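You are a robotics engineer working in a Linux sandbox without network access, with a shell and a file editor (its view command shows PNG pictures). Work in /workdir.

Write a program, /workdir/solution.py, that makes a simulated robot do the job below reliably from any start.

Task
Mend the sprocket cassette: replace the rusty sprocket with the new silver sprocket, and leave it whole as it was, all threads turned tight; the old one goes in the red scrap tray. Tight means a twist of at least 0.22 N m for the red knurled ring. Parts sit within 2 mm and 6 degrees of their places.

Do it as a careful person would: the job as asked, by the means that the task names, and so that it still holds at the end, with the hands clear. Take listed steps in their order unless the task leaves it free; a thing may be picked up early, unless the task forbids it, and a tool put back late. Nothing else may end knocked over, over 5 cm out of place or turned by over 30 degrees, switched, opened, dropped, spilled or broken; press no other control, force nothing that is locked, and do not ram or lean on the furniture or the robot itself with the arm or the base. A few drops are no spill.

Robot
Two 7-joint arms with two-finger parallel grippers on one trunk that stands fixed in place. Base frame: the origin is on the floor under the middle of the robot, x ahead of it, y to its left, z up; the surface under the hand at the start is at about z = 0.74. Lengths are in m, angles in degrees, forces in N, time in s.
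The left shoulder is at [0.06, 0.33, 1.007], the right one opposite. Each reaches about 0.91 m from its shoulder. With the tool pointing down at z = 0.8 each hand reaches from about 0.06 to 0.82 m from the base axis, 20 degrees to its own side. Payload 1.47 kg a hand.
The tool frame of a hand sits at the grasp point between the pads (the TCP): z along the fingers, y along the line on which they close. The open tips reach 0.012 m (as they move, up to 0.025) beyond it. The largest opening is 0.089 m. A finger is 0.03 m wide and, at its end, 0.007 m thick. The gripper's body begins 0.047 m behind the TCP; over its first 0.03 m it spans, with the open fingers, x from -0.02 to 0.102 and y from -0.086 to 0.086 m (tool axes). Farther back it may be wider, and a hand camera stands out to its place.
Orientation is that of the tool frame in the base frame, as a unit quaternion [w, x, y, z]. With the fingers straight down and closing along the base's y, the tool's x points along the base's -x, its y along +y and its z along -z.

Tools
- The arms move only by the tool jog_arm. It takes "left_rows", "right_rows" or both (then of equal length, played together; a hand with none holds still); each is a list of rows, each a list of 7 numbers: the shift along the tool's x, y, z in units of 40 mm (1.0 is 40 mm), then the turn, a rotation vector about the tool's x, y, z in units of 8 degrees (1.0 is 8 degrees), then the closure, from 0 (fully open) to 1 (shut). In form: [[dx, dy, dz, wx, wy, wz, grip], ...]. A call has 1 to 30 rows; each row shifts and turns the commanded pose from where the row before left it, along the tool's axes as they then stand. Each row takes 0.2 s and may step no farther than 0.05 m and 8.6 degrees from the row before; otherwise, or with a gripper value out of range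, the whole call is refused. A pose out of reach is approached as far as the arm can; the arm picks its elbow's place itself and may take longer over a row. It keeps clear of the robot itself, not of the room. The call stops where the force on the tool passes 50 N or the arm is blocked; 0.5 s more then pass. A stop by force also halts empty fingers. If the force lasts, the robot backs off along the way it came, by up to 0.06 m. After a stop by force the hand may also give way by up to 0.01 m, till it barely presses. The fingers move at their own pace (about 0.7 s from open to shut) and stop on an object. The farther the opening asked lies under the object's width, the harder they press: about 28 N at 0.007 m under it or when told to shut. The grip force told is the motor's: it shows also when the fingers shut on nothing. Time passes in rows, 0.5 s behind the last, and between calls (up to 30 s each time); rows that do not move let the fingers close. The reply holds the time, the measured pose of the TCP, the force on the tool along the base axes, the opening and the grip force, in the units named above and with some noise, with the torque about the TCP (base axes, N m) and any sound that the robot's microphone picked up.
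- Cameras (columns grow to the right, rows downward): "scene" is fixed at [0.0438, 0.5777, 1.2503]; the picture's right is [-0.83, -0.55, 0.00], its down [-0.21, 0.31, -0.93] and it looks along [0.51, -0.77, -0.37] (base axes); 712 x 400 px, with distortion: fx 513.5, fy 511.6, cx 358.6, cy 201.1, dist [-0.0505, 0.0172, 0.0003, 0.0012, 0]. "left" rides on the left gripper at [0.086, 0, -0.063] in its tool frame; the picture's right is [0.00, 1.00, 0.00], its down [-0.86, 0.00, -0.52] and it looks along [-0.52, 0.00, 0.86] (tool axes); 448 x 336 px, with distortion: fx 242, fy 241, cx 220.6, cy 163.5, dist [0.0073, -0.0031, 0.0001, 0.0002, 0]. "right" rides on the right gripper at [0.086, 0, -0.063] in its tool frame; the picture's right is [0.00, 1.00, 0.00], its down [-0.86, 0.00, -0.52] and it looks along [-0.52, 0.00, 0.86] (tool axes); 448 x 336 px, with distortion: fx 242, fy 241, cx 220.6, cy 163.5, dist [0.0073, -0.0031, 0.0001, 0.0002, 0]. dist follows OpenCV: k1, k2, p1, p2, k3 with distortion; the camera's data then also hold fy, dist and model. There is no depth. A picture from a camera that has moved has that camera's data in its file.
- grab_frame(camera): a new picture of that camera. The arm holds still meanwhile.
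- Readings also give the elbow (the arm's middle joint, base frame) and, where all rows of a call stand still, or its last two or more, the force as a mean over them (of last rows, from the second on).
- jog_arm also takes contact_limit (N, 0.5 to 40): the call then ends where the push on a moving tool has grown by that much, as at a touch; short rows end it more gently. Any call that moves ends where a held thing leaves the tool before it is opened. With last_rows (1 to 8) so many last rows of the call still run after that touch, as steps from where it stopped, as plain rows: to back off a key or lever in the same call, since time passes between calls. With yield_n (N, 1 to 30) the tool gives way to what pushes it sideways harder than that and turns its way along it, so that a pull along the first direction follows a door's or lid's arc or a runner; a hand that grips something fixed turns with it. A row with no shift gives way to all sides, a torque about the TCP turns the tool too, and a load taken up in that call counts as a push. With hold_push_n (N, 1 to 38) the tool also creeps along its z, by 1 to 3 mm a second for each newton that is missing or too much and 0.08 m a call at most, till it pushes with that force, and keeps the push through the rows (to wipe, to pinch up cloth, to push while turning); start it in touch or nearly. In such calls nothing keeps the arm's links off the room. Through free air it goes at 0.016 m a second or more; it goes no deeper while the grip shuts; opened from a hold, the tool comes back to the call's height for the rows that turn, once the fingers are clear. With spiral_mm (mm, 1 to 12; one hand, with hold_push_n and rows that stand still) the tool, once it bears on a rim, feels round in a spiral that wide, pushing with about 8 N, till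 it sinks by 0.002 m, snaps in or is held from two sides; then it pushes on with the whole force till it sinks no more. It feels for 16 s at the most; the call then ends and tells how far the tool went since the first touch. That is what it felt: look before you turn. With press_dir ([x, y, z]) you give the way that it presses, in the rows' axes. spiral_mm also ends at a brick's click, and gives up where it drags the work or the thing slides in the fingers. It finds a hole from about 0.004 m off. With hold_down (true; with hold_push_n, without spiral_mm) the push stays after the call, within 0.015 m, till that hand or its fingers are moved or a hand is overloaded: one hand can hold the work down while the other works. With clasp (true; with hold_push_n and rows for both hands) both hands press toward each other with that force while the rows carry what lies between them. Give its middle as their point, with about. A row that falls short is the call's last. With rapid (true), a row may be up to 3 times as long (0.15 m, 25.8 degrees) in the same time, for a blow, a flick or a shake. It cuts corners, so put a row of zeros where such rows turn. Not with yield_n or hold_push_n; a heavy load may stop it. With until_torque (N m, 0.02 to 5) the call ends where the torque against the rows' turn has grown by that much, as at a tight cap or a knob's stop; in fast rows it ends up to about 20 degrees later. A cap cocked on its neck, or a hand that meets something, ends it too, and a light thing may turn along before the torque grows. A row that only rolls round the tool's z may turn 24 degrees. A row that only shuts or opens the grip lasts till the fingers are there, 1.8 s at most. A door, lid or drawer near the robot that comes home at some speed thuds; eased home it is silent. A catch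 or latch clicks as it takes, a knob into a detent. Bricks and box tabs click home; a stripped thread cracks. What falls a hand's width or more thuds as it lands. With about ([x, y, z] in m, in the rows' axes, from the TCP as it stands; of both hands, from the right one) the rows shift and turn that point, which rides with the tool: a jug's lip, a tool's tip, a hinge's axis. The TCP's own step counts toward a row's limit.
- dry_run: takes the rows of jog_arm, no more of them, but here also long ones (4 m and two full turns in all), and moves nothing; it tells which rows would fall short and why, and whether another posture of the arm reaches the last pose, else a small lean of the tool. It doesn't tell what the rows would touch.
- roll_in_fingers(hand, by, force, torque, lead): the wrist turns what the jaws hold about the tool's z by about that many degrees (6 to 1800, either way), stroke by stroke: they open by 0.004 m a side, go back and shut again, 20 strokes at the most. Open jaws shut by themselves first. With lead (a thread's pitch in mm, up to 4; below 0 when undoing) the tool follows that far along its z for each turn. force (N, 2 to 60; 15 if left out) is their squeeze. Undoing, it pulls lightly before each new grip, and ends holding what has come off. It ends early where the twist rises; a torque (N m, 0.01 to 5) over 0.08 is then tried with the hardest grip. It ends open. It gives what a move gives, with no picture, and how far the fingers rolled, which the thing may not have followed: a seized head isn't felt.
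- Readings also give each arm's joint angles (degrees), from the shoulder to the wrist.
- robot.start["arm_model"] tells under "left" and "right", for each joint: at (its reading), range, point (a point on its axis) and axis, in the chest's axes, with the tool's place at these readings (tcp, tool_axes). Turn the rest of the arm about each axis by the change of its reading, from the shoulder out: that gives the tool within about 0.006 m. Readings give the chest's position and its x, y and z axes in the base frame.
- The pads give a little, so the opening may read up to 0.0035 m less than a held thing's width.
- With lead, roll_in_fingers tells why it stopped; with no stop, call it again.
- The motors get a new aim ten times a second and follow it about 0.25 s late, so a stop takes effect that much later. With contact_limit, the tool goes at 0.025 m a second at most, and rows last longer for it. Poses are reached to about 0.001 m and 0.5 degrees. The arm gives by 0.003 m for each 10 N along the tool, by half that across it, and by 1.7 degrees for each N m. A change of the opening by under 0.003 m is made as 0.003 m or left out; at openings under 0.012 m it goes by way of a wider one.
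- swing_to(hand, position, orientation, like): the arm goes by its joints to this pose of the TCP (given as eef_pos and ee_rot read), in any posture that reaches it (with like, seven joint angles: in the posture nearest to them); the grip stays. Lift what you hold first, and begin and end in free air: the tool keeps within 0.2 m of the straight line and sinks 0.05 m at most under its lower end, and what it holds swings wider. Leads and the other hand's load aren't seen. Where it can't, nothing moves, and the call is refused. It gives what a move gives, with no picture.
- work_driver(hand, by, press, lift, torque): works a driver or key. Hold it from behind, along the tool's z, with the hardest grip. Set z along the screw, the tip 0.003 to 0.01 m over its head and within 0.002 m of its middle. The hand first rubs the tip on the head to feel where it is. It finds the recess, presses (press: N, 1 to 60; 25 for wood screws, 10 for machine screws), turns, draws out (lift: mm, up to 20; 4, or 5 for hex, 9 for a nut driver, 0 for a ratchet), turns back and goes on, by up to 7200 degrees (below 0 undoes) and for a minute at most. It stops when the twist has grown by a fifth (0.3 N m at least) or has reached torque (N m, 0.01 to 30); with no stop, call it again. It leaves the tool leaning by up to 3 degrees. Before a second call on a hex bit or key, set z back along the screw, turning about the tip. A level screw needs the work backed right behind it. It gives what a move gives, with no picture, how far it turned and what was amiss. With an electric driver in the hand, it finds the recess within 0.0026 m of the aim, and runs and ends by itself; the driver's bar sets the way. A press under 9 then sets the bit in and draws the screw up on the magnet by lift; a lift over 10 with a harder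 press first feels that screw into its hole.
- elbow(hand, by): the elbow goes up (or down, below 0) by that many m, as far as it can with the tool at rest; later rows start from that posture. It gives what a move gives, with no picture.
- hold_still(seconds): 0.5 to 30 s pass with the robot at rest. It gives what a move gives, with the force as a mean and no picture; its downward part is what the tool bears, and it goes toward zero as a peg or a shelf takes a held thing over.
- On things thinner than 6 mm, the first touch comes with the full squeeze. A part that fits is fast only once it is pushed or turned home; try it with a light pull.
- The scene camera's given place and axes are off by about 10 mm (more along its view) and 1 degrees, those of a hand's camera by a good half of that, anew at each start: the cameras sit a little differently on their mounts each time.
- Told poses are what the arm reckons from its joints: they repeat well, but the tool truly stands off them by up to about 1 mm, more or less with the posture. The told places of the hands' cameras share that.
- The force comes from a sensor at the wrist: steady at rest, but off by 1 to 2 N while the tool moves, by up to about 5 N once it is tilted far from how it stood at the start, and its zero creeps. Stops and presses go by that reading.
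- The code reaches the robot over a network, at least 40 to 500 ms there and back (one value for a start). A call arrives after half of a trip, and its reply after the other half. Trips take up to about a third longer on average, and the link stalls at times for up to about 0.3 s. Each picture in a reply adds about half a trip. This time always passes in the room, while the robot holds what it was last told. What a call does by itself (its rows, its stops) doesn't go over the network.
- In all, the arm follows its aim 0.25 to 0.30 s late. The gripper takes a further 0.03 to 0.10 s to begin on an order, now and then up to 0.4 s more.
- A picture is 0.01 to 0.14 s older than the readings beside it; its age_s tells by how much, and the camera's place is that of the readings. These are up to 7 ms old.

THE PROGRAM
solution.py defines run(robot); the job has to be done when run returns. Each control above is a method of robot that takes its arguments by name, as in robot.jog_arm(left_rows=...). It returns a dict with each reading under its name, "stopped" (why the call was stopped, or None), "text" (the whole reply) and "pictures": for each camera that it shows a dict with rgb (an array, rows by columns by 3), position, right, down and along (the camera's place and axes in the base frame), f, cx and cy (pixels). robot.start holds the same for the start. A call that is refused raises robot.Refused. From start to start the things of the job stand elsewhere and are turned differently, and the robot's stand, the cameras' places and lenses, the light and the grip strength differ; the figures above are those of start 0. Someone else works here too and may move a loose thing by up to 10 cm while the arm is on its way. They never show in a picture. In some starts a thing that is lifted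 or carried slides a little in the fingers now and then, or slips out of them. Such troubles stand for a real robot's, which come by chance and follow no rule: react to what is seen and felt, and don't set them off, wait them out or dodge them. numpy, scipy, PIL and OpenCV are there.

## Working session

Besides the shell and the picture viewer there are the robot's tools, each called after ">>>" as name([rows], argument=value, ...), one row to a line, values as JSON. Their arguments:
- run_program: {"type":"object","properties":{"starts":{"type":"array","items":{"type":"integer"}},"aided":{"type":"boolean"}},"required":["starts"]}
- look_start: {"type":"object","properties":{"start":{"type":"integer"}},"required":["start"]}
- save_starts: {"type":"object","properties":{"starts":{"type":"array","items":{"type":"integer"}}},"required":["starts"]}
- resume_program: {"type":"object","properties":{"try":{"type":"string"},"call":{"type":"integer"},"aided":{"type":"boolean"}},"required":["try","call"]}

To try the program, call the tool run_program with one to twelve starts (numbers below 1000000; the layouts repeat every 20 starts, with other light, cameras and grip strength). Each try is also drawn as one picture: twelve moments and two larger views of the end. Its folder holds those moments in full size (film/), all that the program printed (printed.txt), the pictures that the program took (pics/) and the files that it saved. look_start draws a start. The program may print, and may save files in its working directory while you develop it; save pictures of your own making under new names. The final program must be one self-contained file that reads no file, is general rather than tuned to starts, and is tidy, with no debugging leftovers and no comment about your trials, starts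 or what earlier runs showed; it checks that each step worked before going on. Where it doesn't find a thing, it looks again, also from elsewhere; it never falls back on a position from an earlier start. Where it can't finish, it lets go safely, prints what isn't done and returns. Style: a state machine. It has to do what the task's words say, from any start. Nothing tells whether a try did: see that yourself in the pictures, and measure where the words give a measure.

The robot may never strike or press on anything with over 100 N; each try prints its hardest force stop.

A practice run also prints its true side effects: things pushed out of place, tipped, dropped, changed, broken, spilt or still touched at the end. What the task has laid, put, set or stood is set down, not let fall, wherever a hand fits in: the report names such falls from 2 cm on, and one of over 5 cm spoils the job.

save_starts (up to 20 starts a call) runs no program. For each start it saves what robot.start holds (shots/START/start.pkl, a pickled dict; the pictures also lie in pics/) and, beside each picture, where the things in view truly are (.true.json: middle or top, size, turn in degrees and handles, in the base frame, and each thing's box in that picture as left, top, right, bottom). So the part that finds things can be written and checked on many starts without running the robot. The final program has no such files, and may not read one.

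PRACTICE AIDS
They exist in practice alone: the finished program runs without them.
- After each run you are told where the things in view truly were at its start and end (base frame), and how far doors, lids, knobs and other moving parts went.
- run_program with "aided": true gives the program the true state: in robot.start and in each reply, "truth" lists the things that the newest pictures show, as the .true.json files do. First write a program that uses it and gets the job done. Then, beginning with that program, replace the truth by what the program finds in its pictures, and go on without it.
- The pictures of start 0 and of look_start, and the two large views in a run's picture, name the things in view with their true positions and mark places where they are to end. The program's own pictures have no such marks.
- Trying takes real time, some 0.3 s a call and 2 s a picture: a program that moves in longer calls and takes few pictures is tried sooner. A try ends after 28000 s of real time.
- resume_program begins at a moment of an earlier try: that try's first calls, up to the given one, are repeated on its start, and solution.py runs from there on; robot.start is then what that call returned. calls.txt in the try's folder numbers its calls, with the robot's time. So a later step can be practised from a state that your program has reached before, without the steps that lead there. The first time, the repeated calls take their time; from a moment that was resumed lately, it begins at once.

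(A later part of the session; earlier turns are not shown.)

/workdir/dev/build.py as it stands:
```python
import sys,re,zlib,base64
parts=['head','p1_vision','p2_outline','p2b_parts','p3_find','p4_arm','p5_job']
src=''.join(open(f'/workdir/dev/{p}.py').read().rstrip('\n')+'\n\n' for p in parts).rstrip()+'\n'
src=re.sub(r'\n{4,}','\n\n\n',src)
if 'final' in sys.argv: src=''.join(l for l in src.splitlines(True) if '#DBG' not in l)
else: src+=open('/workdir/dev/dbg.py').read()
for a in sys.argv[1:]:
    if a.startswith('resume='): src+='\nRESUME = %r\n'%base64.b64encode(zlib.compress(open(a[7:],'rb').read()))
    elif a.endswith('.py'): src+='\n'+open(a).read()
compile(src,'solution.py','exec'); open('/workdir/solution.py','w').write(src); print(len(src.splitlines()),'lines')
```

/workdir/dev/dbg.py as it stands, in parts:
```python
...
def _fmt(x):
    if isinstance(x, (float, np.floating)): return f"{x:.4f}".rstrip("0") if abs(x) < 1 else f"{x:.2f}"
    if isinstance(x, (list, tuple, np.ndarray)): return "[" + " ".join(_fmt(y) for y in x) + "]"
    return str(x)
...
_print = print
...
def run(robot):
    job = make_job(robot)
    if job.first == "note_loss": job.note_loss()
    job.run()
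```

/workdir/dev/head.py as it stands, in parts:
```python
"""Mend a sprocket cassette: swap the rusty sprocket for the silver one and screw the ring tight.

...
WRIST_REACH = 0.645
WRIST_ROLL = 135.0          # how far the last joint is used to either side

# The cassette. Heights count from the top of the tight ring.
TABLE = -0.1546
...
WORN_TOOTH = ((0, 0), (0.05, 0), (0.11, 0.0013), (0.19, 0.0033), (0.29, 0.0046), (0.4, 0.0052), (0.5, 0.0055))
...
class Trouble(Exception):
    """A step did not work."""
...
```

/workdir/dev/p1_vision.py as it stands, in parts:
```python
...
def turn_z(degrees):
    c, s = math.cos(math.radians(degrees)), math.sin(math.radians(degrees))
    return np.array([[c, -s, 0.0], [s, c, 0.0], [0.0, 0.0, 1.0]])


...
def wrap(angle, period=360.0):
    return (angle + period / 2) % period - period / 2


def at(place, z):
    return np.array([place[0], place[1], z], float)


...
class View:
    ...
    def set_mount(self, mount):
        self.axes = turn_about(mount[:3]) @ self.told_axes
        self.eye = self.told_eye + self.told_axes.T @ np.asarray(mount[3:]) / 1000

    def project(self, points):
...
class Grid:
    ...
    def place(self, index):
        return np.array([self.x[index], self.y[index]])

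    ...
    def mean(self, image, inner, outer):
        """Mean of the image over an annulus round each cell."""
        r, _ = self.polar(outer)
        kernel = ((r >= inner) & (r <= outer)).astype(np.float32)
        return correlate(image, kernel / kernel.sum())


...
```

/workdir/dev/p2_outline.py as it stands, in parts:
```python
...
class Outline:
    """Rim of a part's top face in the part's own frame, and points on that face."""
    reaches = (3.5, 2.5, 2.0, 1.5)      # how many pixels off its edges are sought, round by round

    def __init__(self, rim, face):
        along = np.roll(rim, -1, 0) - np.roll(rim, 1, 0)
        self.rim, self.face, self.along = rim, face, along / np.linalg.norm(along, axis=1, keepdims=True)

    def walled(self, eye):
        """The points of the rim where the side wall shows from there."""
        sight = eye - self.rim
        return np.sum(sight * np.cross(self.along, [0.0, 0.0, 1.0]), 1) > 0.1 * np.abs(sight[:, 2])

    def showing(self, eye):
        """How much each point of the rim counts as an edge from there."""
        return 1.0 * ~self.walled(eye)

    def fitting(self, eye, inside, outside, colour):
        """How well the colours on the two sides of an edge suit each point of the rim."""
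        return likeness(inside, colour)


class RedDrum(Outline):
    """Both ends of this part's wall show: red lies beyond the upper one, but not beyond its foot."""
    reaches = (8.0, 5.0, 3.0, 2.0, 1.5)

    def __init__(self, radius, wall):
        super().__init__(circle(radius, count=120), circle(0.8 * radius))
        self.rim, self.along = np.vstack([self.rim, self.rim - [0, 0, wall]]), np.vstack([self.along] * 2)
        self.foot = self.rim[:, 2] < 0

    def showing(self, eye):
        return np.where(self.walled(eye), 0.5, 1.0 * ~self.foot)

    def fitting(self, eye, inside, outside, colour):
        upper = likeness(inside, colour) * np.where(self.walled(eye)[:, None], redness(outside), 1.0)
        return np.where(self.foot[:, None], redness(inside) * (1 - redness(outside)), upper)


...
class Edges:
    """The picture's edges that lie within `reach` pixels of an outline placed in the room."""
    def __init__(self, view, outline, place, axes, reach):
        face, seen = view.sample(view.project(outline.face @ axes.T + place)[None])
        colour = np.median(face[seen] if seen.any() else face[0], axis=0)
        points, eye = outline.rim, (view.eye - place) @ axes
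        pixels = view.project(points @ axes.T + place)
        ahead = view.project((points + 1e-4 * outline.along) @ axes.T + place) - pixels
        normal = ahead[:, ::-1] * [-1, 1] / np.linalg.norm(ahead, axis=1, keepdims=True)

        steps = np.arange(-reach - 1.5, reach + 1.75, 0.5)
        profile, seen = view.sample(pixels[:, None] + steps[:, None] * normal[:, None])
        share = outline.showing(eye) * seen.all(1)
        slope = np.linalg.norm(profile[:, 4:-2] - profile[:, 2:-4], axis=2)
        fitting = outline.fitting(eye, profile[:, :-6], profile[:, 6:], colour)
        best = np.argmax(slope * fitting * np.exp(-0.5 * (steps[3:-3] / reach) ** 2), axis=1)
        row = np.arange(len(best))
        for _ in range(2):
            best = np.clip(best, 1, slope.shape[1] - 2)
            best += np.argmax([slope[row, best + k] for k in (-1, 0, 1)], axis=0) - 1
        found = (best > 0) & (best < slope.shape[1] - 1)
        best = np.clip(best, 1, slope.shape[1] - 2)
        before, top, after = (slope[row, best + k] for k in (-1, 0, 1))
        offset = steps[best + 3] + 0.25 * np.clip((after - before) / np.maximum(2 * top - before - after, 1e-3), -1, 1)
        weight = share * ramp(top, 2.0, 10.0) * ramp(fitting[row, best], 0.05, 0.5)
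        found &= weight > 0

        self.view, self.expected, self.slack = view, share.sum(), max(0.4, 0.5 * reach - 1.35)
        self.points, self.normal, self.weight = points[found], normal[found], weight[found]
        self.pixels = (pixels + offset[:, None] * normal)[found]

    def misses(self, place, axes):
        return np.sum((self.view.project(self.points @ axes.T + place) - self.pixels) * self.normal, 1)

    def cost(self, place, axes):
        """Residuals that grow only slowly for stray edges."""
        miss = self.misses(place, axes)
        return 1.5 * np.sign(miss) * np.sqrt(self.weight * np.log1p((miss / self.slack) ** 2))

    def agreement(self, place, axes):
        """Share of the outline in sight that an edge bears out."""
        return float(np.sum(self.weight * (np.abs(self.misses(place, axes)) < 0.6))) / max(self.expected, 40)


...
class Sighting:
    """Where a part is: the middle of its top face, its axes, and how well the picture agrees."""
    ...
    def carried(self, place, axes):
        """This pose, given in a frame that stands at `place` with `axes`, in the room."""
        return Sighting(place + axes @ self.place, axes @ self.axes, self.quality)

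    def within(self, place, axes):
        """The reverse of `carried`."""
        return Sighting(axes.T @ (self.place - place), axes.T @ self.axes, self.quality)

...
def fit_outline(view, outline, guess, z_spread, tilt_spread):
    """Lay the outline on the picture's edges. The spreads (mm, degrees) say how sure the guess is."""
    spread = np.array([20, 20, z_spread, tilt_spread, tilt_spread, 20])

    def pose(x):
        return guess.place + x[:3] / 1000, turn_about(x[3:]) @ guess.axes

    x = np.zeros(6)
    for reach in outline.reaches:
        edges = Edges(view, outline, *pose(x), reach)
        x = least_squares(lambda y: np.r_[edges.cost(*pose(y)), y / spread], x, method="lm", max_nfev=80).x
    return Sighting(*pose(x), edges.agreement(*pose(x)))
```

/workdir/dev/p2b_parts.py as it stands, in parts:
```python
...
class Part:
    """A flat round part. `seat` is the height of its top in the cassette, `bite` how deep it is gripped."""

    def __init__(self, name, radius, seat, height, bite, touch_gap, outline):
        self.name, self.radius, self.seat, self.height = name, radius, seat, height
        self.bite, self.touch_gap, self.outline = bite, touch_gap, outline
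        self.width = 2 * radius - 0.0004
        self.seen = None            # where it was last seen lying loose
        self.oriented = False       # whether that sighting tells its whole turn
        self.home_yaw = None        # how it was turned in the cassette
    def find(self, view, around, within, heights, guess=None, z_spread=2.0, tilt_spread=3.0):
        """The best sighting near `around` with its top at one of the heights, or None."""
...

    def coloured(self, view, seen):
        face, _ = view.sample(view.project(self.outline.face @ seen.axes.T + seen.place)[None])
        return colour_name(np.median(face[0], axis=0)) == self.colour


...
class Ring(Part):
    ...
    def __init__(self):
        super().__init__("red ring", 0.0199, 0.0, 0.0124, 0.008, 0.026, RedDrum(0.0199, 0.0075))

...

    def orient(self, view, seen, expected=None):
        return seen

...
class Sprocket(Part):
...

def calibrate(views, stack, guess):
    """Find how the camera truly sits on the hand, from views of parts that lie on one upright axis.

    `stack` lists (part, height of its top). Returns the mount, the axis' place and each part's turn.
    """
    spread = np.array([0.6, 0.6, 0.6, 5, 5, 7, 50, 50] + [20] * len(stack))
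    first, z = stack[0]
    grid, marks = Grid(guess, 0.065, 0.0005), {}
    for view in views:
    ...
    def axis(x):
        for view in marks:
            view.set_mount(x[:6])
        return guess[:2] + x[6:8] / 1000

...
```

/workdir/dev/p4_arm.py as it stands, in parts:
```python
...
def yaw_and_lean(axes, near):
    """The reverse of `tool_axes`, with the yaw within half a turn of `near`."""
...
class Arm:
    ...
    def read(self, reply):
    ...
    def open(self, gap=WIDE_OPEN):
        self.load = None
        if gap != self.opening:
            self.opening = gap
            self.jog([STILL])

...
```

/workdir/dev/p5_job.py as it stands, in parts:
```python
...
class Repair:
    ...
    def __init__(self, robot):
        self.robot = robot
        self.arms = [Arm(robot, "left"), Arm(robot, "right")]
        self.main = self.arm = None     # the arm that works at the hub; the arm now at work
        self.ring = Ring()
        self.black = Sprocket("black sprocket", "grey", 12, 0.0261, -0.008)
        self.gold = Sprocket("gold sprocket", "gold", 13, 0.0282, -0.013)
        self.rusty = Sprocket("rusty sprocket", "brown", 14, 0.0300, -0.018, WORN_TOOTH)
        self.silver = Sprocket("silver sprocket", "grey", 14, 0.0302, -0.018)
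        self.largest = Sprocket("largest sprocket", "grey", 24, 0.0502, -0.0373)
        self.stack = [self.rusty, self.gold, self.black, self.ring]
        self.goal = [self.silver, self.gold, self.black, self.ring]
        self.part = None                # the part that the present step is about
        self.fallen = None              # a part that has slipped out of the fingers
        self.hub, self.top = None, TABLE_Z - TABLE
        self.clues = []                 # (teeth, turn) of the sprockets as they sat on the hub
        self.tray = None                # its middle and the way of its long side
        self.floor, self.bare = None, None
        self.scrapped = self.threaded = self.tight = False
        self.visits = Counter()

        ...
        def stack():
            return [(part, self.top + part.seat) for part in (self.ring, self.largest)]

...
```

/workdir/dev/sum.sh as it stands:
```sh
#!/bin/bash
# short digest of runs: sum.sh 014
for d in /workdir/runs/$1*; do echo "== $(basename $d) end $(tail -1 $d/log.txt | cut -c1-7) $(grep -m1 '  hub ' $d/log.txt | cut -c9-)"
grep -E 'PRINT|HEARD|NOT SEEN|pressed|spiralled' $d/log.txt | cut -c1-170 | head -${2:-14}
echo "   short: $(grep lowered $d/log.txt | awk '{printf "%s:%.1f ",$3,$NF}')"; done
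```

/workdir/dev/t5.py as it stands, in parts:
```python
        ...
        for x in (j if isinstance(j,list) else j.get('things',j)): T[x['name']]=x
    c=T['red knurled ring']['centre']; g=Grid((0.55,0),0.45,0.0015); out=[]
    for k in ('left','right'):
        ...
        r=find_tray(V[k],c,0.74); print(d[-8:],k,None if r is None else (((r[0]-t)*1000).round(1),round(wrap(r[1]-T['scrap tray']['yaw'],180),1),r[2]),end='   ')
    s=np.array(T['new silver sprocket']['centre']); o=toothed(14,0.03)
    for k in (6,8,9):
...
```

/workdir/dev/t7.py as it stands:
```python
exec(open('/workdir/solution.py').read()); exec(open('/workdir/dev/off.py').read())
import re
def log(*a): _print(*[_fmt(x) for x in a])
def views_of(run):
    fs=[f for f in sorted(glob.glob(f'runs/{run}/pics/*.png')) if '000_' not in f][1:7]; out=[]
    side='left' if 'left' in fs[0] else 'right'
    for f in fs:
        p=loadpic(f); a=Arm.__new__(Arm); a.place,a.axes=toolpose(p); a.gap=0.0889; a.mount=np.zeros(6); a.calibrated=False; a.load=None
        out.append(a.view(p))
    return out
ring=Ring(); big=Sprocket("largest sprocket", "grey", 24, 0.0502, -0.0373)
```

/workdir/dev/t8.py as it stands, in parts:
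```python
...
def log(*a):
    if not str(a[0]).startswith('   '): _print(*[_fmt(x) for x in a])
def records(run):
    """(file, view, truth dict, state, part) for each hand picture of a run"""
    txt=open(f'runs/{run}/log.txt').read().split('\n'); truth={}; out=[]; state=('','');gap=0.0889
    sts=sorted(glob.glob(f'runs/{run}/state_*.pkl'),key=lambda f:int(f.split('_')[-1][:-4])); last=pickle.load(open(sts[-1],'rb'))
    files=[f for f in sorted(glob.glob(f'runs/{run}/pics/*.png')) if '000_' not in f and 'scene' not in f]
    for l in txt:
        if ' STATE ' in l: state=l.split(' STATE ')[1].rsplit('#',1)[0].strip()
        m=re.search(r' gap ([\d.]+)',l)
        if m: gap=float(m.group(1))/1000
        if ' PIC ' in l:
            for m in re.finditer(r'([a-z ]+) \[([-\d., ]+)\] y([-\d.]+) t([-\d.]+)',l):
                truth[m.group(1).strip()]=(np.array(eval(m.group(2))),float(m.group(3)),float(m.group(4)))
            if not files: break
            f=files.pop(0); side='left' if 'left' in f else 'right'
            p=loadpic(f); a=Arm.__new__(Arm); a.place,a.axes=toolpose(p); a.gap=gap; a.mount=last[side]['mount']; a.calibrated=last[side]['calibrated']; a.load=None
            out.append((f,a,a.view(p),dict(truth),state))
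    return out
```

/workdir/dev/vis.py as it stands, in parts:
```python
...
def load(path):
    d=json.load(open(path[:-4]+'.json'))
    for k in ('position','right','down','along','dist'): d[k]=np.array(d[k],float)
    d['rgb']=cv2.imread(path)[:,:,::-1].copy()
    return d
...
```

View /tmp/a.png

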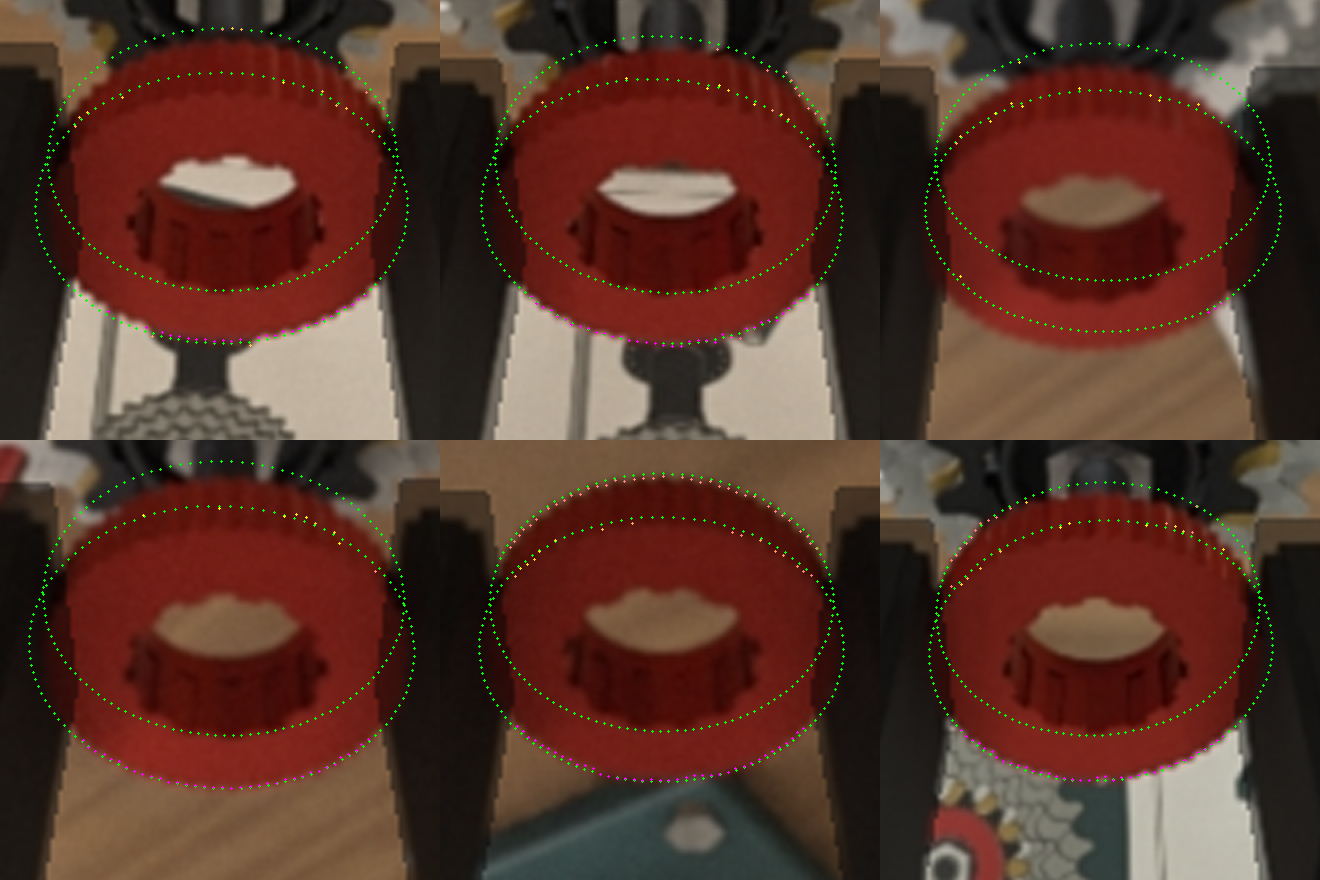

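```bash
cd /workdir && cat > /tmp/t6.py <<'EOF'
exec(open('dev/t8.py').read())
import time
P={'red knurled ring':(Ring(),.0064),'black sprocket':(Sprocket("black sprocket","grey",12,0.0261,-0.008),.0025),'gold sprocket':(Sprocket("gold sprocket","gold",13,0.0282,-0.013),.0025),
'rusty sprocket':(Sprocket("rusty sprocket","brown",14,0.0300,-0.018,WORN_TOOTH),.0025),'new silver sprocket':(Sprocket("silver sprocket","grey",14,0.0302,-0.018),.0025)}
E={}; t0=time.time(); rng=np.random.default_rng(0)
for s in (0,1,2,3,5,6,7,8,9,16):
    for f,a,v,tr,st in records(f'014_start{s}'):
      for name,(r,h) in P.items():
        if name not in tr or not a.calibrated or not (r.name in st or r.name=='red ring' and 'cassette' in st): continue
        c,yaw,tilt=tr[name]; top=c+[0,0,h]
        if tilt>5 or np.linalg.norm(top-v.eye)>0.2: continue
        px=v.project(top)
        if not(60<px[0]<390 and 60<px[1]<290): continue
        held=np.linalg.norm(top-a.place)<0.025
        if not held and top[2]>.8 and r.name!='red ring': continue
        ref=None
        for k in range(3):
            off=rng.normal(size=3)*[.0012,.0012,.001]*(k>0)
            g=Sighting(top+off,turn_z(yaw+rng.normal()*(k>0))) if held else None
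            sn=r.find(v,top+off,0.015,[top[2]+off[2]],g,z_spread=1.5 if held else 2,tilt_spread=6 if held else 3)
            if sn is None: log(f[5:],st,off*1000,'None'); continue
            if ref is None: ref=sn
            e=v.axes@(sn.place-top)*1000; rep=np.linalg.norm(sn.place-ref.place)*1000
            E.setdefault((r.name,held),[]).append(np.r_[e,sn.tilt,sn.quality,rep])
            if sn.tilt>tilt+2.5 or np.abs(e[:2]).max()>2.3 or sn.quality<0.55 or rep>1.0: log(f[5:],st,held,off*1000,e,sn.tilt,sn.quality,rep)
for k,e in sorted(E.items()):
    e=np.array(e); log(k,len(e),'mean',e.mean(0).round(2),'sd',e.std(0).round(2),'qmin',e[:,4].min())
log(time.time()-t0)
EOF
python3 /tmp/t6.py | tail -32 | cut -c1-200
python3 - <<'EOF'
p='/workdir/dev/p2_outline.py'; s=open(p).read()
a=s.index('    def cost(self'); b=s.index('    def agreement')
s=s[:a]+s[b:]
s=s.replace('''        self.view, self.expected, self.slack = view, share.sum(), max(0.4, 0.5 * reach - 1.35)''','''        self.view, self.expected = view, share.sum()''')
a=s.index('    x = np.zeros(6)\n    for reach')
s=s[:a]+'''    x = np.zeros(6)
    for reach in outline.reaches:
        edges = Edges(view, outline, *pose(x), reach)
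        miss = edges.misses(*pose(x))
        slopes = np.stack([(edges.misses(*pose(x + 0.01 * unit)) - miss) / 0.01 for unit in np.eye(6)], 1)
        step = np.zeros(6)
        for slack in np.geomspace(0.6 * reach, 0.25 * reach, 8):
            pull = slopes.T * 0.5 * edges.weight / (slack ** 2 + (miss + slopes @ step) ** 2)
            step = -np.linalg.solve(pull @ slopes + np.diag(spread ** -2.0), pull @ miss + x / spread ** 2)
        x += step
    return Sighting(*pose(x), edges.agreement(*pose(x)))
'''
s=s.replace("reaches = (3.5, 2.5, 2.0, 1.5) ","reaches = (3.5, 3.0, 2.5, 2.0, 1.5, 1.5) ").replace("reaches = (8.0, 5.0, 3.0, 2.0, 1.5)","reaches = (8.0, 6.0, 4.0, 3.0, 2.0, 1.5)")
open(p,'w').write(s)
EOF
python3 dev/build.py; python3 /tmp/t6.py | tail -32 | cut -c1-200
```

```text
014_start6/pics/310_right.png fetch red ring False [-0.063 -2.26 1.43] [-0.4679 -0.0711 -1.05] 0.2549 0.9654 1.47
014_start7/pics/012_right.png measure_cassette False [0.1805 -0.7077 0.9342] [1.34 0.2551 -2.00] 0.5573 0.886 1.02
014_start7/pics/105_right.png unscrew red ring True [0.9842 -0.9288 -1.13] [-0.0028 0.5505 -0.987] 0.378 0.7353 1.36
014_start7/pics/109_right.png lay_down red ring True [-0.1045 -1.65 -0.0129] [-0.9744 0.3376 -2.16] 0.0758 0.8717 1.07
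014_start7/pics/180_right.png scrap rusty sprocket [-1.03 -1.92 -1.68] None
014_start7/pics/180_right.png scrap rusty sprocket [-1.89 -0.0181 -0.798] None
014_start8/pics/015_left.png measure_cassette False [-1.43 -1.08 0.8734] [0.0873 -0.1254 -1.47] 0.4767 0.7226 1.40
014_start8/pics/105_left.png unscrew red ring True [2.41 0.8704 -0.6688] [-0.0468 -0.3944 -0.7476] 1.81 0.7345 1.43
014_start8/pics/114_left.png lay_down red ring False [0.0715 1.55 2.40] [0.0492 0.0128 -1.85] 0.5265 0.9825 2.56
014_start8/pics/131_left.png lay_down black sprocket True [-0.8147 2.47 -0.8215] [0.418 0.2172 0.8857] 0.717 0.5426 0.182
014_start8/pics/184_left.png scrap rusty sprocket False [-0. 0. -0.] [0.3428 0.5557 0.2005] 0.5483 0.4771 0.
014_start8/pics/184_left.png scrap rusty sprocket False [-2.36 1.75 1.28] [0.3556 0.4802 0.0737] 0.6837 0.4851 0.1481
014_start8/pics/184_left.png scrap rusty sprocket False [-0.6039 1.04 -0.3559] [0.3486 0.5141 0.2081] 0.6494 0.4768 0.0426
014_start8/pics/311_left.png fetch red ring False [0.813 -0.7506 1.11] [-0.5161 0.4072 -0.2161] 0.1918 0.9408 1.50
014_start9/pics/108_left.png unscrew red ring True [0. 0. 0.] [-0.7273 -1.65 -1.11] 1.83 0.5446 0.
014_start9/pics/108_left.png unscrew red ring True [-1.54 0.3214 -0.0694] [-0.6583 -1.62 -3.25] 0.4972 0.7176 2.14
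014_start9/pics/108_left.png unscrew red ring True [-0.9899 2.21 -0.3511] [-0.6817 -1.48 -2.90] 0.248 0.7099 1.80
014_start9/pics/306_left.png fit red ring True [-0.2119 -2.04 0.4568] [-0.2991 -0.592 -2.78] 0.7563 0.7162 1.63
014_start9/pics/306_left.png fit red ring True [-1.92 1.23 -0.2329] [-0.3111 -0.604 -2.99] 0.5438 0.7545 1.83
014_start16/pics/328_left.png fetch red ring False [-1.42 0.1152 -1.17] [-0.4313 1.33 0.5887] 0.3627 0.9561 1.02
014_start16/pics/342_left.png fit red ring True [-0.1229 1.02 -1.75] [-0.4966 0.6878 -1.42] 0.132 0.7043 1.24
[black sprocket False] 57 mean [-0.13 0.37 -0.32 0.3 0.92 0.02] sd [0.35 0.76 0.6 0.11 0.03 0.03] qmin 0.8424
[black sprocket True] 114 mean [-0.03 0.27 0.15 0.54 0.81 0.04] sd [0.42 0.65 0.53 0.57 0.08 0.04] qmin 0.5426
[gold sprocket False] 60 mean [-0.35 0.61 -0.05 0.25 0.94 0.02] sd [0.43 0.63 0.57 0.09 0.05 0.03] qmin 0.8305
[gold sprocket True] 117 mean [-0.14 0.37 0.11 0.58 0.87 0.03] sd [0.4 0.77 0.61 0.59 0.07 0.05] qmin 0.6993
[red ring False] 231 mean [-0.13 0.31 -0.4 0.49 0.88 0.27] sd [0.43 0.54 0.89 0.26 0.07 0.47] qmin 0.6625
[red ring True] 114 mean [-0.24 -0.28 -1.53 0.79 0.79 0.5] sd [0.36 0.71 1.17 0.66 0.1 0.59] qmin 0.4998
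[rusty sprocket False] 36 mean [0.04 0.38 -0.3 0.43 0.78 0.03] sd [0.67 0.58 0.39 0.19 0.13 0.04] qmin 0.4768
[rusty sprocket True] 91 mean [-0.1 0.09 -0.41 0.59 0.92 0.03] sd [0.56 0.41 0.63 0.35 0.05 0.09] qmin 0.7521
[silver sprocket False] 27 mean [0.09 0.63 -0.31 0.4 0.97 0.02] sd [0.52 0.58 0.49 0.15 0.04 0.02] qmin 0.8649
[silver sprocket True] 54 mean [0.11 0.52 0.17 0.85 0.94 0.03] sd [0.42 0.64 0.39 0.3 0.03 0.05] qmin 0.8719
57.16
1445 lines
014_start7/pics/180_right.png scrap rusty sprocket [-1.03 -1.92 -1.68] None
014_start7/pics/180_right.png scrap rusty sprocket [-1.89 -0.0181 -0.798] None
014_start8/pics/131_left.png lay_down black sprocket True [0. -0. -0.] [0.3987 0.1073 0.5883] 0.6796 0.5476 0.
014_start8/pics/131_left.png lay_down black sprocket True [2.41 -2.18 -0.846] [0.423 0.1389 0.726] 0.7958 0.5393 0.1434
014_start8/pics/184_left.png scrap rusty sprocket False [-0. 0. -0.] [0.3648 0.4924 0.1396] 0.6946 0.489 0.
014_start8/pics/184_left.png scrap rusty sprocket False [-2.36 1.75 1.28] [0.3531 0.5082 0.1044] 0.6513 0.4796 0.0404
014_start8/pics/184_left.png scrap rusty sprocket False [-0.6039 1.04 -0.3559] [0.3615 0.5304 0.1748] 0.5849 0.4758 0.0519
[black sprocket False] 57 mean [-0.14 0.37 -0.3 0.28 0.92 0.05] sd [0.35 0.76 0.59 0.1 0.04 0.06] qmin 0.8345
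[black sprocket True] 114 mean [-0.03 0.27 0.14 0.55 0.81 0.07] sd [0.42 0.65 0.5 0.58 0.08 0.08] qmin 0.5393
[gold sprocket False] 60 mean [-0.35 0.62 -0.04 0.25 0.94 0.03] sd [0.43 0.63 0.56 0.09 0.05 0.04] qmin 0.8248
[gold sprocket True] 117 mean [-0.13 0.37 0.12 0.58 0.87 0.06] sd [0.4 0.78 0.6 0.59 0.07 0.09] qmin 0.6998
[red ring False] 231 mean [-0.13 0.35 0.17 0.48 0.88 0.05] sd [0.43 0.53 0.74 0.24 0.07 0.07] qmin 0.6591
[red ring True] 114 mean [-0.25 0.28 0.14 0.55 0.82 0.15] sd [0.36 0.62 0.6 0.32 0.09 0.18] qmin 0.6239
[rusty sprocket False] 36 mean [0.04 0.38 -0.29 0.42 0.78 0.03] sd [0.67 0.58 0.37 0.19 0.13 0.04] qmin 0.4758
[rusty sprocket True] 91 mean [-0.09 0.1 -0.38 0.59 0.92 0.02] sd [0.56 0.42 0.59 0.34 0.04 0.03] qmin 0.7832
[silver sprocket False] 27 mean [0.09 0.63 -0.29 0.39 0.97 0.02] sd [0.52 0.58 0.48 0.14 0.04 0.03] qmin 0.8504
[silver sprocket True] 54 mean [0.1 0.53 0.19 0.85 0.94 0.03] sd [0.42 0.65 0.38 0.3 0.03 0.03] qmin 0.8624
24.21
```

```bash
cd /workdir && python3 - <<'EOF'
p='dev/p2b_parts.py'; s=open(p).read()
a=s.index('def calibrate(')
s=s[:a]+'''def calibrate(sightings):
    """Find how the camera truly sits on the hand, from views of level parts that lie on one upright axis.

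    `sightings` lists (view, part, true height of its top, where the camera as told saw it).
    Returns the mount, the axis' place, and the sightings as the true camera gives them.
    """
    guess = np.mean([seen.place[:2] for *_, seen in sightings], axis=0)

    def corrected(x):
        for view, _, _, seen in sightings:
            view.set_mount(x[:6])
            yield seen.within(view.told_eye, view.told_axes.T).carried(view.eye, view.axes.T)

    def misses(x):
        return np.array([np.r_[(true.place - at(guess + x[6:] / 1000, z)) / 0.0004,
                               true.axes[:2, 2] * (part.radius / 0.05) ** 2 / 0.005]
                         for (_, part, z, _), true in zip(sightings, corrected(x))])

    x = np.zeros(8)
    for loss in ("linear", "soft_l1"):
        x = least_squares(lambda y: np.r_[misses(y).ravel(), y[:6] / MOUNT_SPREAD], x, loss=loss).x
    log("   calibrated", x, len(sightings), np.abs(misses(x)).max(1).round(1))  #DBG
    if np.median(np.abs(misses(x)).max(1)) > 3:
        raise Trouble("the pictures do not agree with each other")
    return x[:6], guess + x[6:] / 1000, list(corrected(x))
'''
s=s.replace('''    def orient(self, view, seen, expected=None):
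        """Turn the sighting on''','''    def under(self, view, seen):
        """The sighting of this sprocket in the cassette, given that of the ring; None if it is not there."""
        guesses = [Sighting(seen.place + [0, 0, self.seat], turn_z(k * 90 / self.teeth)) for k in range(4)]
        best = max((fit_outline(view, self.outline, guess, 5.0, 3.0) for guess in guesses), key=lambda s: s.quality)
        return best if best.quality > 0.35 else None

    def orient(self, view, seen, expected=None):
        """Turn the sighting on''')
s=s.replace('''    def coloured(self''','''    def find_roughly(self, view, around, z):
        """The same through a camera that has not been measured yet."""
        return self.find(view, around, 0.04, z + np.array([0, 9, -9, 18, -18, 27]) / 1000, z_spread=20.0)

    def coloured(self''')
open(p,'w').write(s)
p='dev/head.py'; s=open(p).read()
s=s.replace('''WRIST_ROLL = 135.0          # how far the last joint is used to either side
''','''WRIST_ROLL = 135.0          # how far the last joint is used to either side
MOUNT_SPREAD = (0.5, 0.5, 0.5, 5, 5, 10)    # how far a hand's camera may sit off: degrees, mm
''')
open(p,'w').write(s)
EOF
python3 dev/build.py
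cat >> dev/t8.py <<'EOF'
def recal(run,top=0.8946):
    S=[]
    for v in views_of(run):
        r=ring.find_roughly(v,TR[int(run.split('start')[1])],top)
        b=r and big.under(v,r)
        S+=[(v,p,top+p.seat,s) for p,s in ((ring,r),(big,b)) if s]
    m,ax,true=calibrate(S)
    turns=np.array([t.yaw for (_,p,_,_),t in zip(S,true) if p is big])
    return m,ax,np.degrees(np.angle(np.exp(24j*np.radians(turns)).sum()))/24,wrap(turns,15),len(S)
TR={0:(.53,-.07),1:(.68,.08),2:(.58,.08),3:(.48,-.02),4:(.48,.08),5:(.53,-.07),6:(.53,-.07),7:(.58,-.02),8:(.63,.08),9:(.58,.08),10:(.63,-.02),16:(.68,.08)}
EOF
cat > /tmp/t.py <<'EOF'
exec(open('dev/t8.py').read())
import time
def log(*a): _print(*[_fmt(x) for x in a])
for s,true in TR.items():
    t=time.time(); m,ax,ph,turns,n=recal(f'014_start{s}'); log(s,(ax-true)*1000,ph,turns.round(2),n,time.time()-t)
EOF
python3 /tmp/t.py
```

```text
1432 lines
   calibrated [-0.2059 -0.2681 0.242 1.24 1.37 -1.23 -0.2423 0.5217] 12 [0.3 1.30 0.2 0.4 1.60 0.4 0.4 0.8 0.4 1.10 0.4 0.9]
0 [0.556 0.3069] 0.0617 [0.03 0.05 0.08 0.09 0.09 0.03] 12 0.6576
   calibrated [0.1627 -0.1198 -0.1228 -1.05 0.8116 -3.61 -0.1961 -0.1311] 12 [0.5 0.8 0.5 0.6 0.5 0.7 0.7 1.10 0.6 0.7 0.5 0.6]
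1 [-0.4792 -0.3095] -0.1821 [-0.19 -0.21 -0.16 -0.15 -0.22 -0.15] 12 0.6616
   calibrated [0.414 -0.5197 -0.0126 3.22 3.63 -3.38 0.9636 0.9225] 12 [0.3 0.9 1.80 0.6 0.5 1.00 0.4 0.6 0.3 1.00 0.5 0.7]
2 [-0.0728 -0.2321] 0.1655 [0.21 0.15 0.14 0.17 0.13 0.19] 12 0.6496
   calibrated [-0.1405 -0.1982 0.1632 -0.7814 -0.1236 5.64 0.499 0.3556] 12 [0.9 0.7 0.2 0.6 0.3 0.6 0.6 0.2 0.4 0.5 0.3 0.6]
3 [0.0735 0.2743] 0.0283 [0.07 0.02 0.03 0. 0.02 0.02] 12 0.6124
   calibrated [0.0586 -1.33 0.5084 -2.18 -1.14 10.07 0.9939 0.0972] 12 [0.7 0.9 1.40 1.30 1.40 0.9 0.4 1.10 0.8 1.80 0.7 2.30]
4 [0.4704 0.8362] 0.1537 [0.19 0.1 0.18 0.21 0.12 0.12] 12 0.7569
   calibrated [0.4475 -0.3857 0.1581 1.48 -2.30 4.77 0.0694 0.8325] 12 [1.10 1.50 0.4 0.5 0.6 1.20 0.7 1.10 0.6 0.7 1.30 1.00]
5 [-0.3134 -0.1083] -0.2431 [-0.27 -0.28 -0.19 -0.25 -0.21 -0.27] 12 0.6067
   calibrated [0.4481 0.2608 -0.0244 -3.71 0.1319 -4.95 0.2715 -1.15] 12 [2.20 2.70 0.5 1.30 0.8 1.30 0.3 0.8 0.6 0.6 1.70 0.9]
6 [-0.0707 -0.4623] 0.0628 [0. 0.01 0.04 0.13 0.04 0.15] 12 0.5906
   calibrated [-0.2254 0.5205 0.2831 0.1567 3.36 3.88 1.04 0.0565] 12 [1.60 0.8 0.3 0.6 0.6 1.30 0.5 0.8 0.4 0.5 0.9 1.10]
7 [1.27 -0.7917] -0.0493 [-0.12 -0.09 -0.06 -0.04 0.06 -0.04] 12 0.5968
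   calibrated [0.1038 -0.3044 0.0567 -3.01 -3.53 -2.85 -1.08 -0.2275] 12 [0.7 1.60 0.9 0.6 1.50 0.9 1.00 2.00 0.9 0.7 1.10 1.10]
8 [0.0355 -0.1266] 0.1418 [0.06 0.13 0.17 0.25 0.19 0.05] 12 0.8118
   calibrated [0.1411 0.2029 -0.3943 0.6731 2.27 5.37 1.60 0.3738] 12 [1.00 3.20 1.10 1.70 1.50 0.4 0.5 0.3 2.00 1.40 1.70 1.10]
9 [-0.4454 -0.0025] -0.3042 [-0.42 -0.24 -0.31 -0.27 -0.16 -0.43] 12 0.5889
   calibrated [-0.0818 0.6794 -0.2034 0.7469 -3.33 19.53 1.63 0.1209] 12 [0.3 0.8 0.9 0.6 0.9 0.5 0.4 0.5 0.8 0.4 0.5 0.4]
10 [0.2241 0.2156] 0.092 [0.04 0.08 0.15 0.1 0.11 0.07] 12 0.6112
   calibrated [-0.3173 -0.1367 0.4789 3.07 0.4697 -10.01 -1.18 1.13] 12 [1.10 1.90 0.3 0.4 0.8 1.10 0.7 0.5 0.2 0.9 2.10 1.20]
16 [-0.0135 -0.2903] -0.227 [-0.13 -0.29 -0.12 -0.26 -0.28 -0.27] 12 0.6079
```

```bash
cd /workdir && cat > /tmp/t6.py <<'EOF'
exec(open('dev/t8.py').read())
P={'red knurled ring':(Ring(),.0064),'black sprocket':(Sprocket("black sprocket","grey",12,0.0261,-0.008),.0025),'gold sprocket':(Sprocket("gold sprocket","gold",13,0.0282,-0.013),.0025),
'rusty sprocket':(Sprocket("rusty sprocket","brown",14,0.0300,-0.018,WORN_TOOTH),.0025),'new silver sprocket':(Sprocket("silver sprocket","grey",14,0.0302,-0.018),.0025)}
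E={}
for s in (0,1,2,3,5,6,7,8,9,16):
    run=f'014_start{s}'; m,ax,ph,_,_=recal(run); side=None
    for f,a,v,tr,st in records(run):
      side=side or f[-8:]
      if f[-8:]!=side: continue
      for name,(r,h) in P.items():
        if name not in tr or not r.name in st or not st.startswith(('fit','pull','unscrew')): continue
        c,yaw,tilt=tr[name]; top=c+[0,0,h]
        if tilt>5 or np.linalg.norm(top-a.place)>0.025: continue
        out=[]
        for mount,hub in ((a.mount,pickle.load(open(sorted(glob.glob(f'runs/{run}/state_*.pkl'),key=lambda f:int(f.split('_')[-1][:-4]))[-1],'rb'))['job']['hub']),(m,ax)):
            v.set_mount(mount)
            sn=r.find(v,top,0.015,[top[2]],Sighting(top,turn_z(yaw)),z_spread=1.5,tilt_spread=6)
            e=a.axes.T@((sn.place-at(hub,0))-(top-at(TR[s],0)))*1000
            out+=list(e)
        out.append(wrap(sn.yaw-yaw,360/getattr(r,'teeth',1e9))); out+=list(a.axes.T@sn.axes[:,2]*57.3)[:2]
        E.setdefault(r.name,[]).append(out)
        if st.startswith('fit') and r.name!='red ring': log(s,st,np.round(out,1), 'yaw',yaw_and_lean(a.axes,0)[0])
for k,e in sorted(E.items()):
    e=np.array(e); log(k,len(e),'mean',e.mean(0).round(2),'sd',e.std(0).round(2))
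EOF
python3 /tmp/t6.py; dev/sum.sh 014 0
```

```text
0 fit silver sprocket [-0.5 -0. -0.3 -0.4 0.1 0.1 0.2 0. 0.9] yaw -69.84
0 fit gold sprocket [0.2 -0.4 -0.7 0.2 -0.2 -0.4 0.4 -0. 0.6] yaw -29.61
0 fit black sprocket [0.1 -0.3 -0.1 0.2 -0.2 0.2 -0.4 0.4 0.] yaw -30.32
1 fit silver sprocket [-0.2 -0.7 0.6 -0.3 -0.6 0.1 -0.1 0.1 -0.9] yaw 49.65
1 fit gold sprocket [0.1 0.3 0.7 -0.1 0.4 0.3 -0.2 0.3 -0.4] yaw 49.81
1 fit black sprocket [-0.3 -0.7 -0. -0.5 -0.6 -0.5 -0. 0.2 -0.3] yaw 89.62
3 fit silver sprocket [-0.6 0.1 -0.2 -0.3 0.2 0.1 0. -0.1 0.9] yaw 10.45
3 fit gold sprocket [-0.7 0. -0.5 -0.4 0. -0.3 0.1 0.3 -0.1] yaw -29.90
3 fit black sprocket [-0.8 -0.6 -0.3 -0.5 -0.5 0. -0.1 0.3 -0.2] yaw -10.01
5 fit silver sprocket [-0.3 0.1 -0.5 -0.3 0.1 -0.1 -0.3 0.3 1.10] yaw -30.31
5 fit gold sprocket [-0.2 0.3 -0.7 -0.2 0.3 -0.4 -0.1 0.7 -0.] yaw -29.90
5 fit black sprocket [0.2 -0.6 -0.2 0.2 -0.6 0.2 0.2 -0. 0.1] yaw -9.90
6 fit silver sprocket [-0.5 0.6 -0. -0.6 0.3 -0. 0.5 0.4 -0.2] yaw -49.66
6 fit gold sprocket [0.1 0.2 0.3 0.2 -0. 0.3 -0.3 0.7 3.40] yaw -10.43
6 fit black sprocket [-0.3 0.5 0.5 -0.3 0.3 0.5 0.3 0.4 -0.2] yaw -29.83
7 fit silver sprocket [-0.6 -0.9 -0.4 -0.6 -0.7 0.1 -0.4 0.4 0.4] yaw -50.61
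7 fit gold sprocket [-0.8 -0.3 0.1 -0.7 -0.1 0.6 -0.1 0.7 0.1] yaw -50.22
7 fit black sprocket [-0.4 -0. -0.4 -0.4 0.1 0.1 0. 0. 0.1] yaw -70.46
8 fit silver sprocket [-0.5 0.4 -0.1 -0.1 0.4 -0. 0.1 0.3 0.9] yaw -49.91
8 fit gold sprocket [-0.7 0.2 0.1 -0.3 0.2 0.2 -0.1 0.7 0.4] yaw -30.13
8 fit black sprocket [-0.5 -0.4 1.00 0. -0.4 0.9 -0.2 0.7 2.80] yaw 109.87
16 fit silver sprocket [-0.5 -0. -1.00 -0.2 -0. -0.6 -0.5 0. 1.10] yaw -90.52
16 fit gold sprocket [-0.6 0.2 -1.20 -0.2 0.1 -0.9 -0.2 0.1 -0.4] yaw -50.15
16 fit black sprocket [-0.8 0.4 -0.8 -0.4 0.4 -0.4 -0.3 0.5 -0.2] yaw 49.91
black sprocket 17 mean [-0.25 -0.08 -0.06 -0.12 -0.05 0.14 -0.06 0.32 0.14] sd [0.42 0.38 0.5 0.34 0.35 0.38 0.19 0.28 0.76]
gold sprocket 17 mean [-0.31 -0.04 -0.17 -0.19 -0.02 0.04 -0.09 0.35 0.18] sd [0.41 0.27 0.56 0.34 0.28 0.48 0.21 0.27 0.88]
red ring 16 mean [-0.02 -0.19 -0.26 0.14 -0.16 -0.05 -0. -0.15 0.04] sd [0.44 0.26 0.53 0.39 0.21 0.46 0. 0.43 0.58]
rusty sprocket 9 mean [-0.08 0.17 -0.25 0. 0.2 -0.01 1.43 0.25 0.03] sd [0.25 0.38 0.46 0.23 0.31 0.46 0.18 0.23 0.48]
silver sprocket 8 mean [-0.46 -0.06 -0.23 -0.36 -0.02 -0.04 -0.05 0.19 0.55] sd [0.15 0.47 0.44 0.15 0.38 0.22 0.33 0.18 0.7]
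== 014_start0 end  639.2    hub [530.63 -69.65] top 894.95 phase 0.175
   short: silver:0.4 gold:0.2 black:-0.2 red:0.1 
== 014_start1 end  466.0    hub [679.50 79.70] top 894.14 phase -0.2471
   short: silver:0.4 gold:0.4 black:0.3 
== 014_start10 end  218.4  
   short: 
== 014_start16 end 1729.7    hub [679.98 79.65] top 895.14 phase -0.2083
   short: silver:9.7 gold:6.7 black:-0.1 red:0.2 
== 014_start2 end  275.4    hub [580.02 79.75] top 895.15 phase 0.0763
   short: 
== 014_start3 end  821.1    hub [480.02 -19.75] top 894.94 phase 0.1312
   short: silver:12.8 gold:8.2 black:-0.3 red:-0.1 
== 014_start4 end  235.3    hub [480.51 80.82] top 895.33 phase 0.6611
   short: 
== 014_start5 end  602.9    hub [529.68 -70.15] top 895.13 phase -0.0881
   short: silver:0.3 gold:0.0 black:-0.1 red:0.1 
== 014_start6 end  657.0    hub [529.87 -70.61] top 894.75 phase 0.0357
   short: silver:8.6 gold:2.5 black:1.7 red:-0.3 
== 014_start7 end  843.7    hub [581.25 -20.78] top 895.04 phase -0.2581
   short: silver:10.9 gold:0.1 black:-0.2 red:-0.0 
== 014_start8 end  646.8    hub [630.04 79.87] top 894.74 phase 0.233
   short: silver:10.9 gold:0.2 black:3.5 red:2.9 
== 014_start9 end  633.4    hub [579.54 80.11] top 894.53 phase -0.1624
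   short: silver:11.9 gold:4.4 black:0.0 red:-0.1 
```

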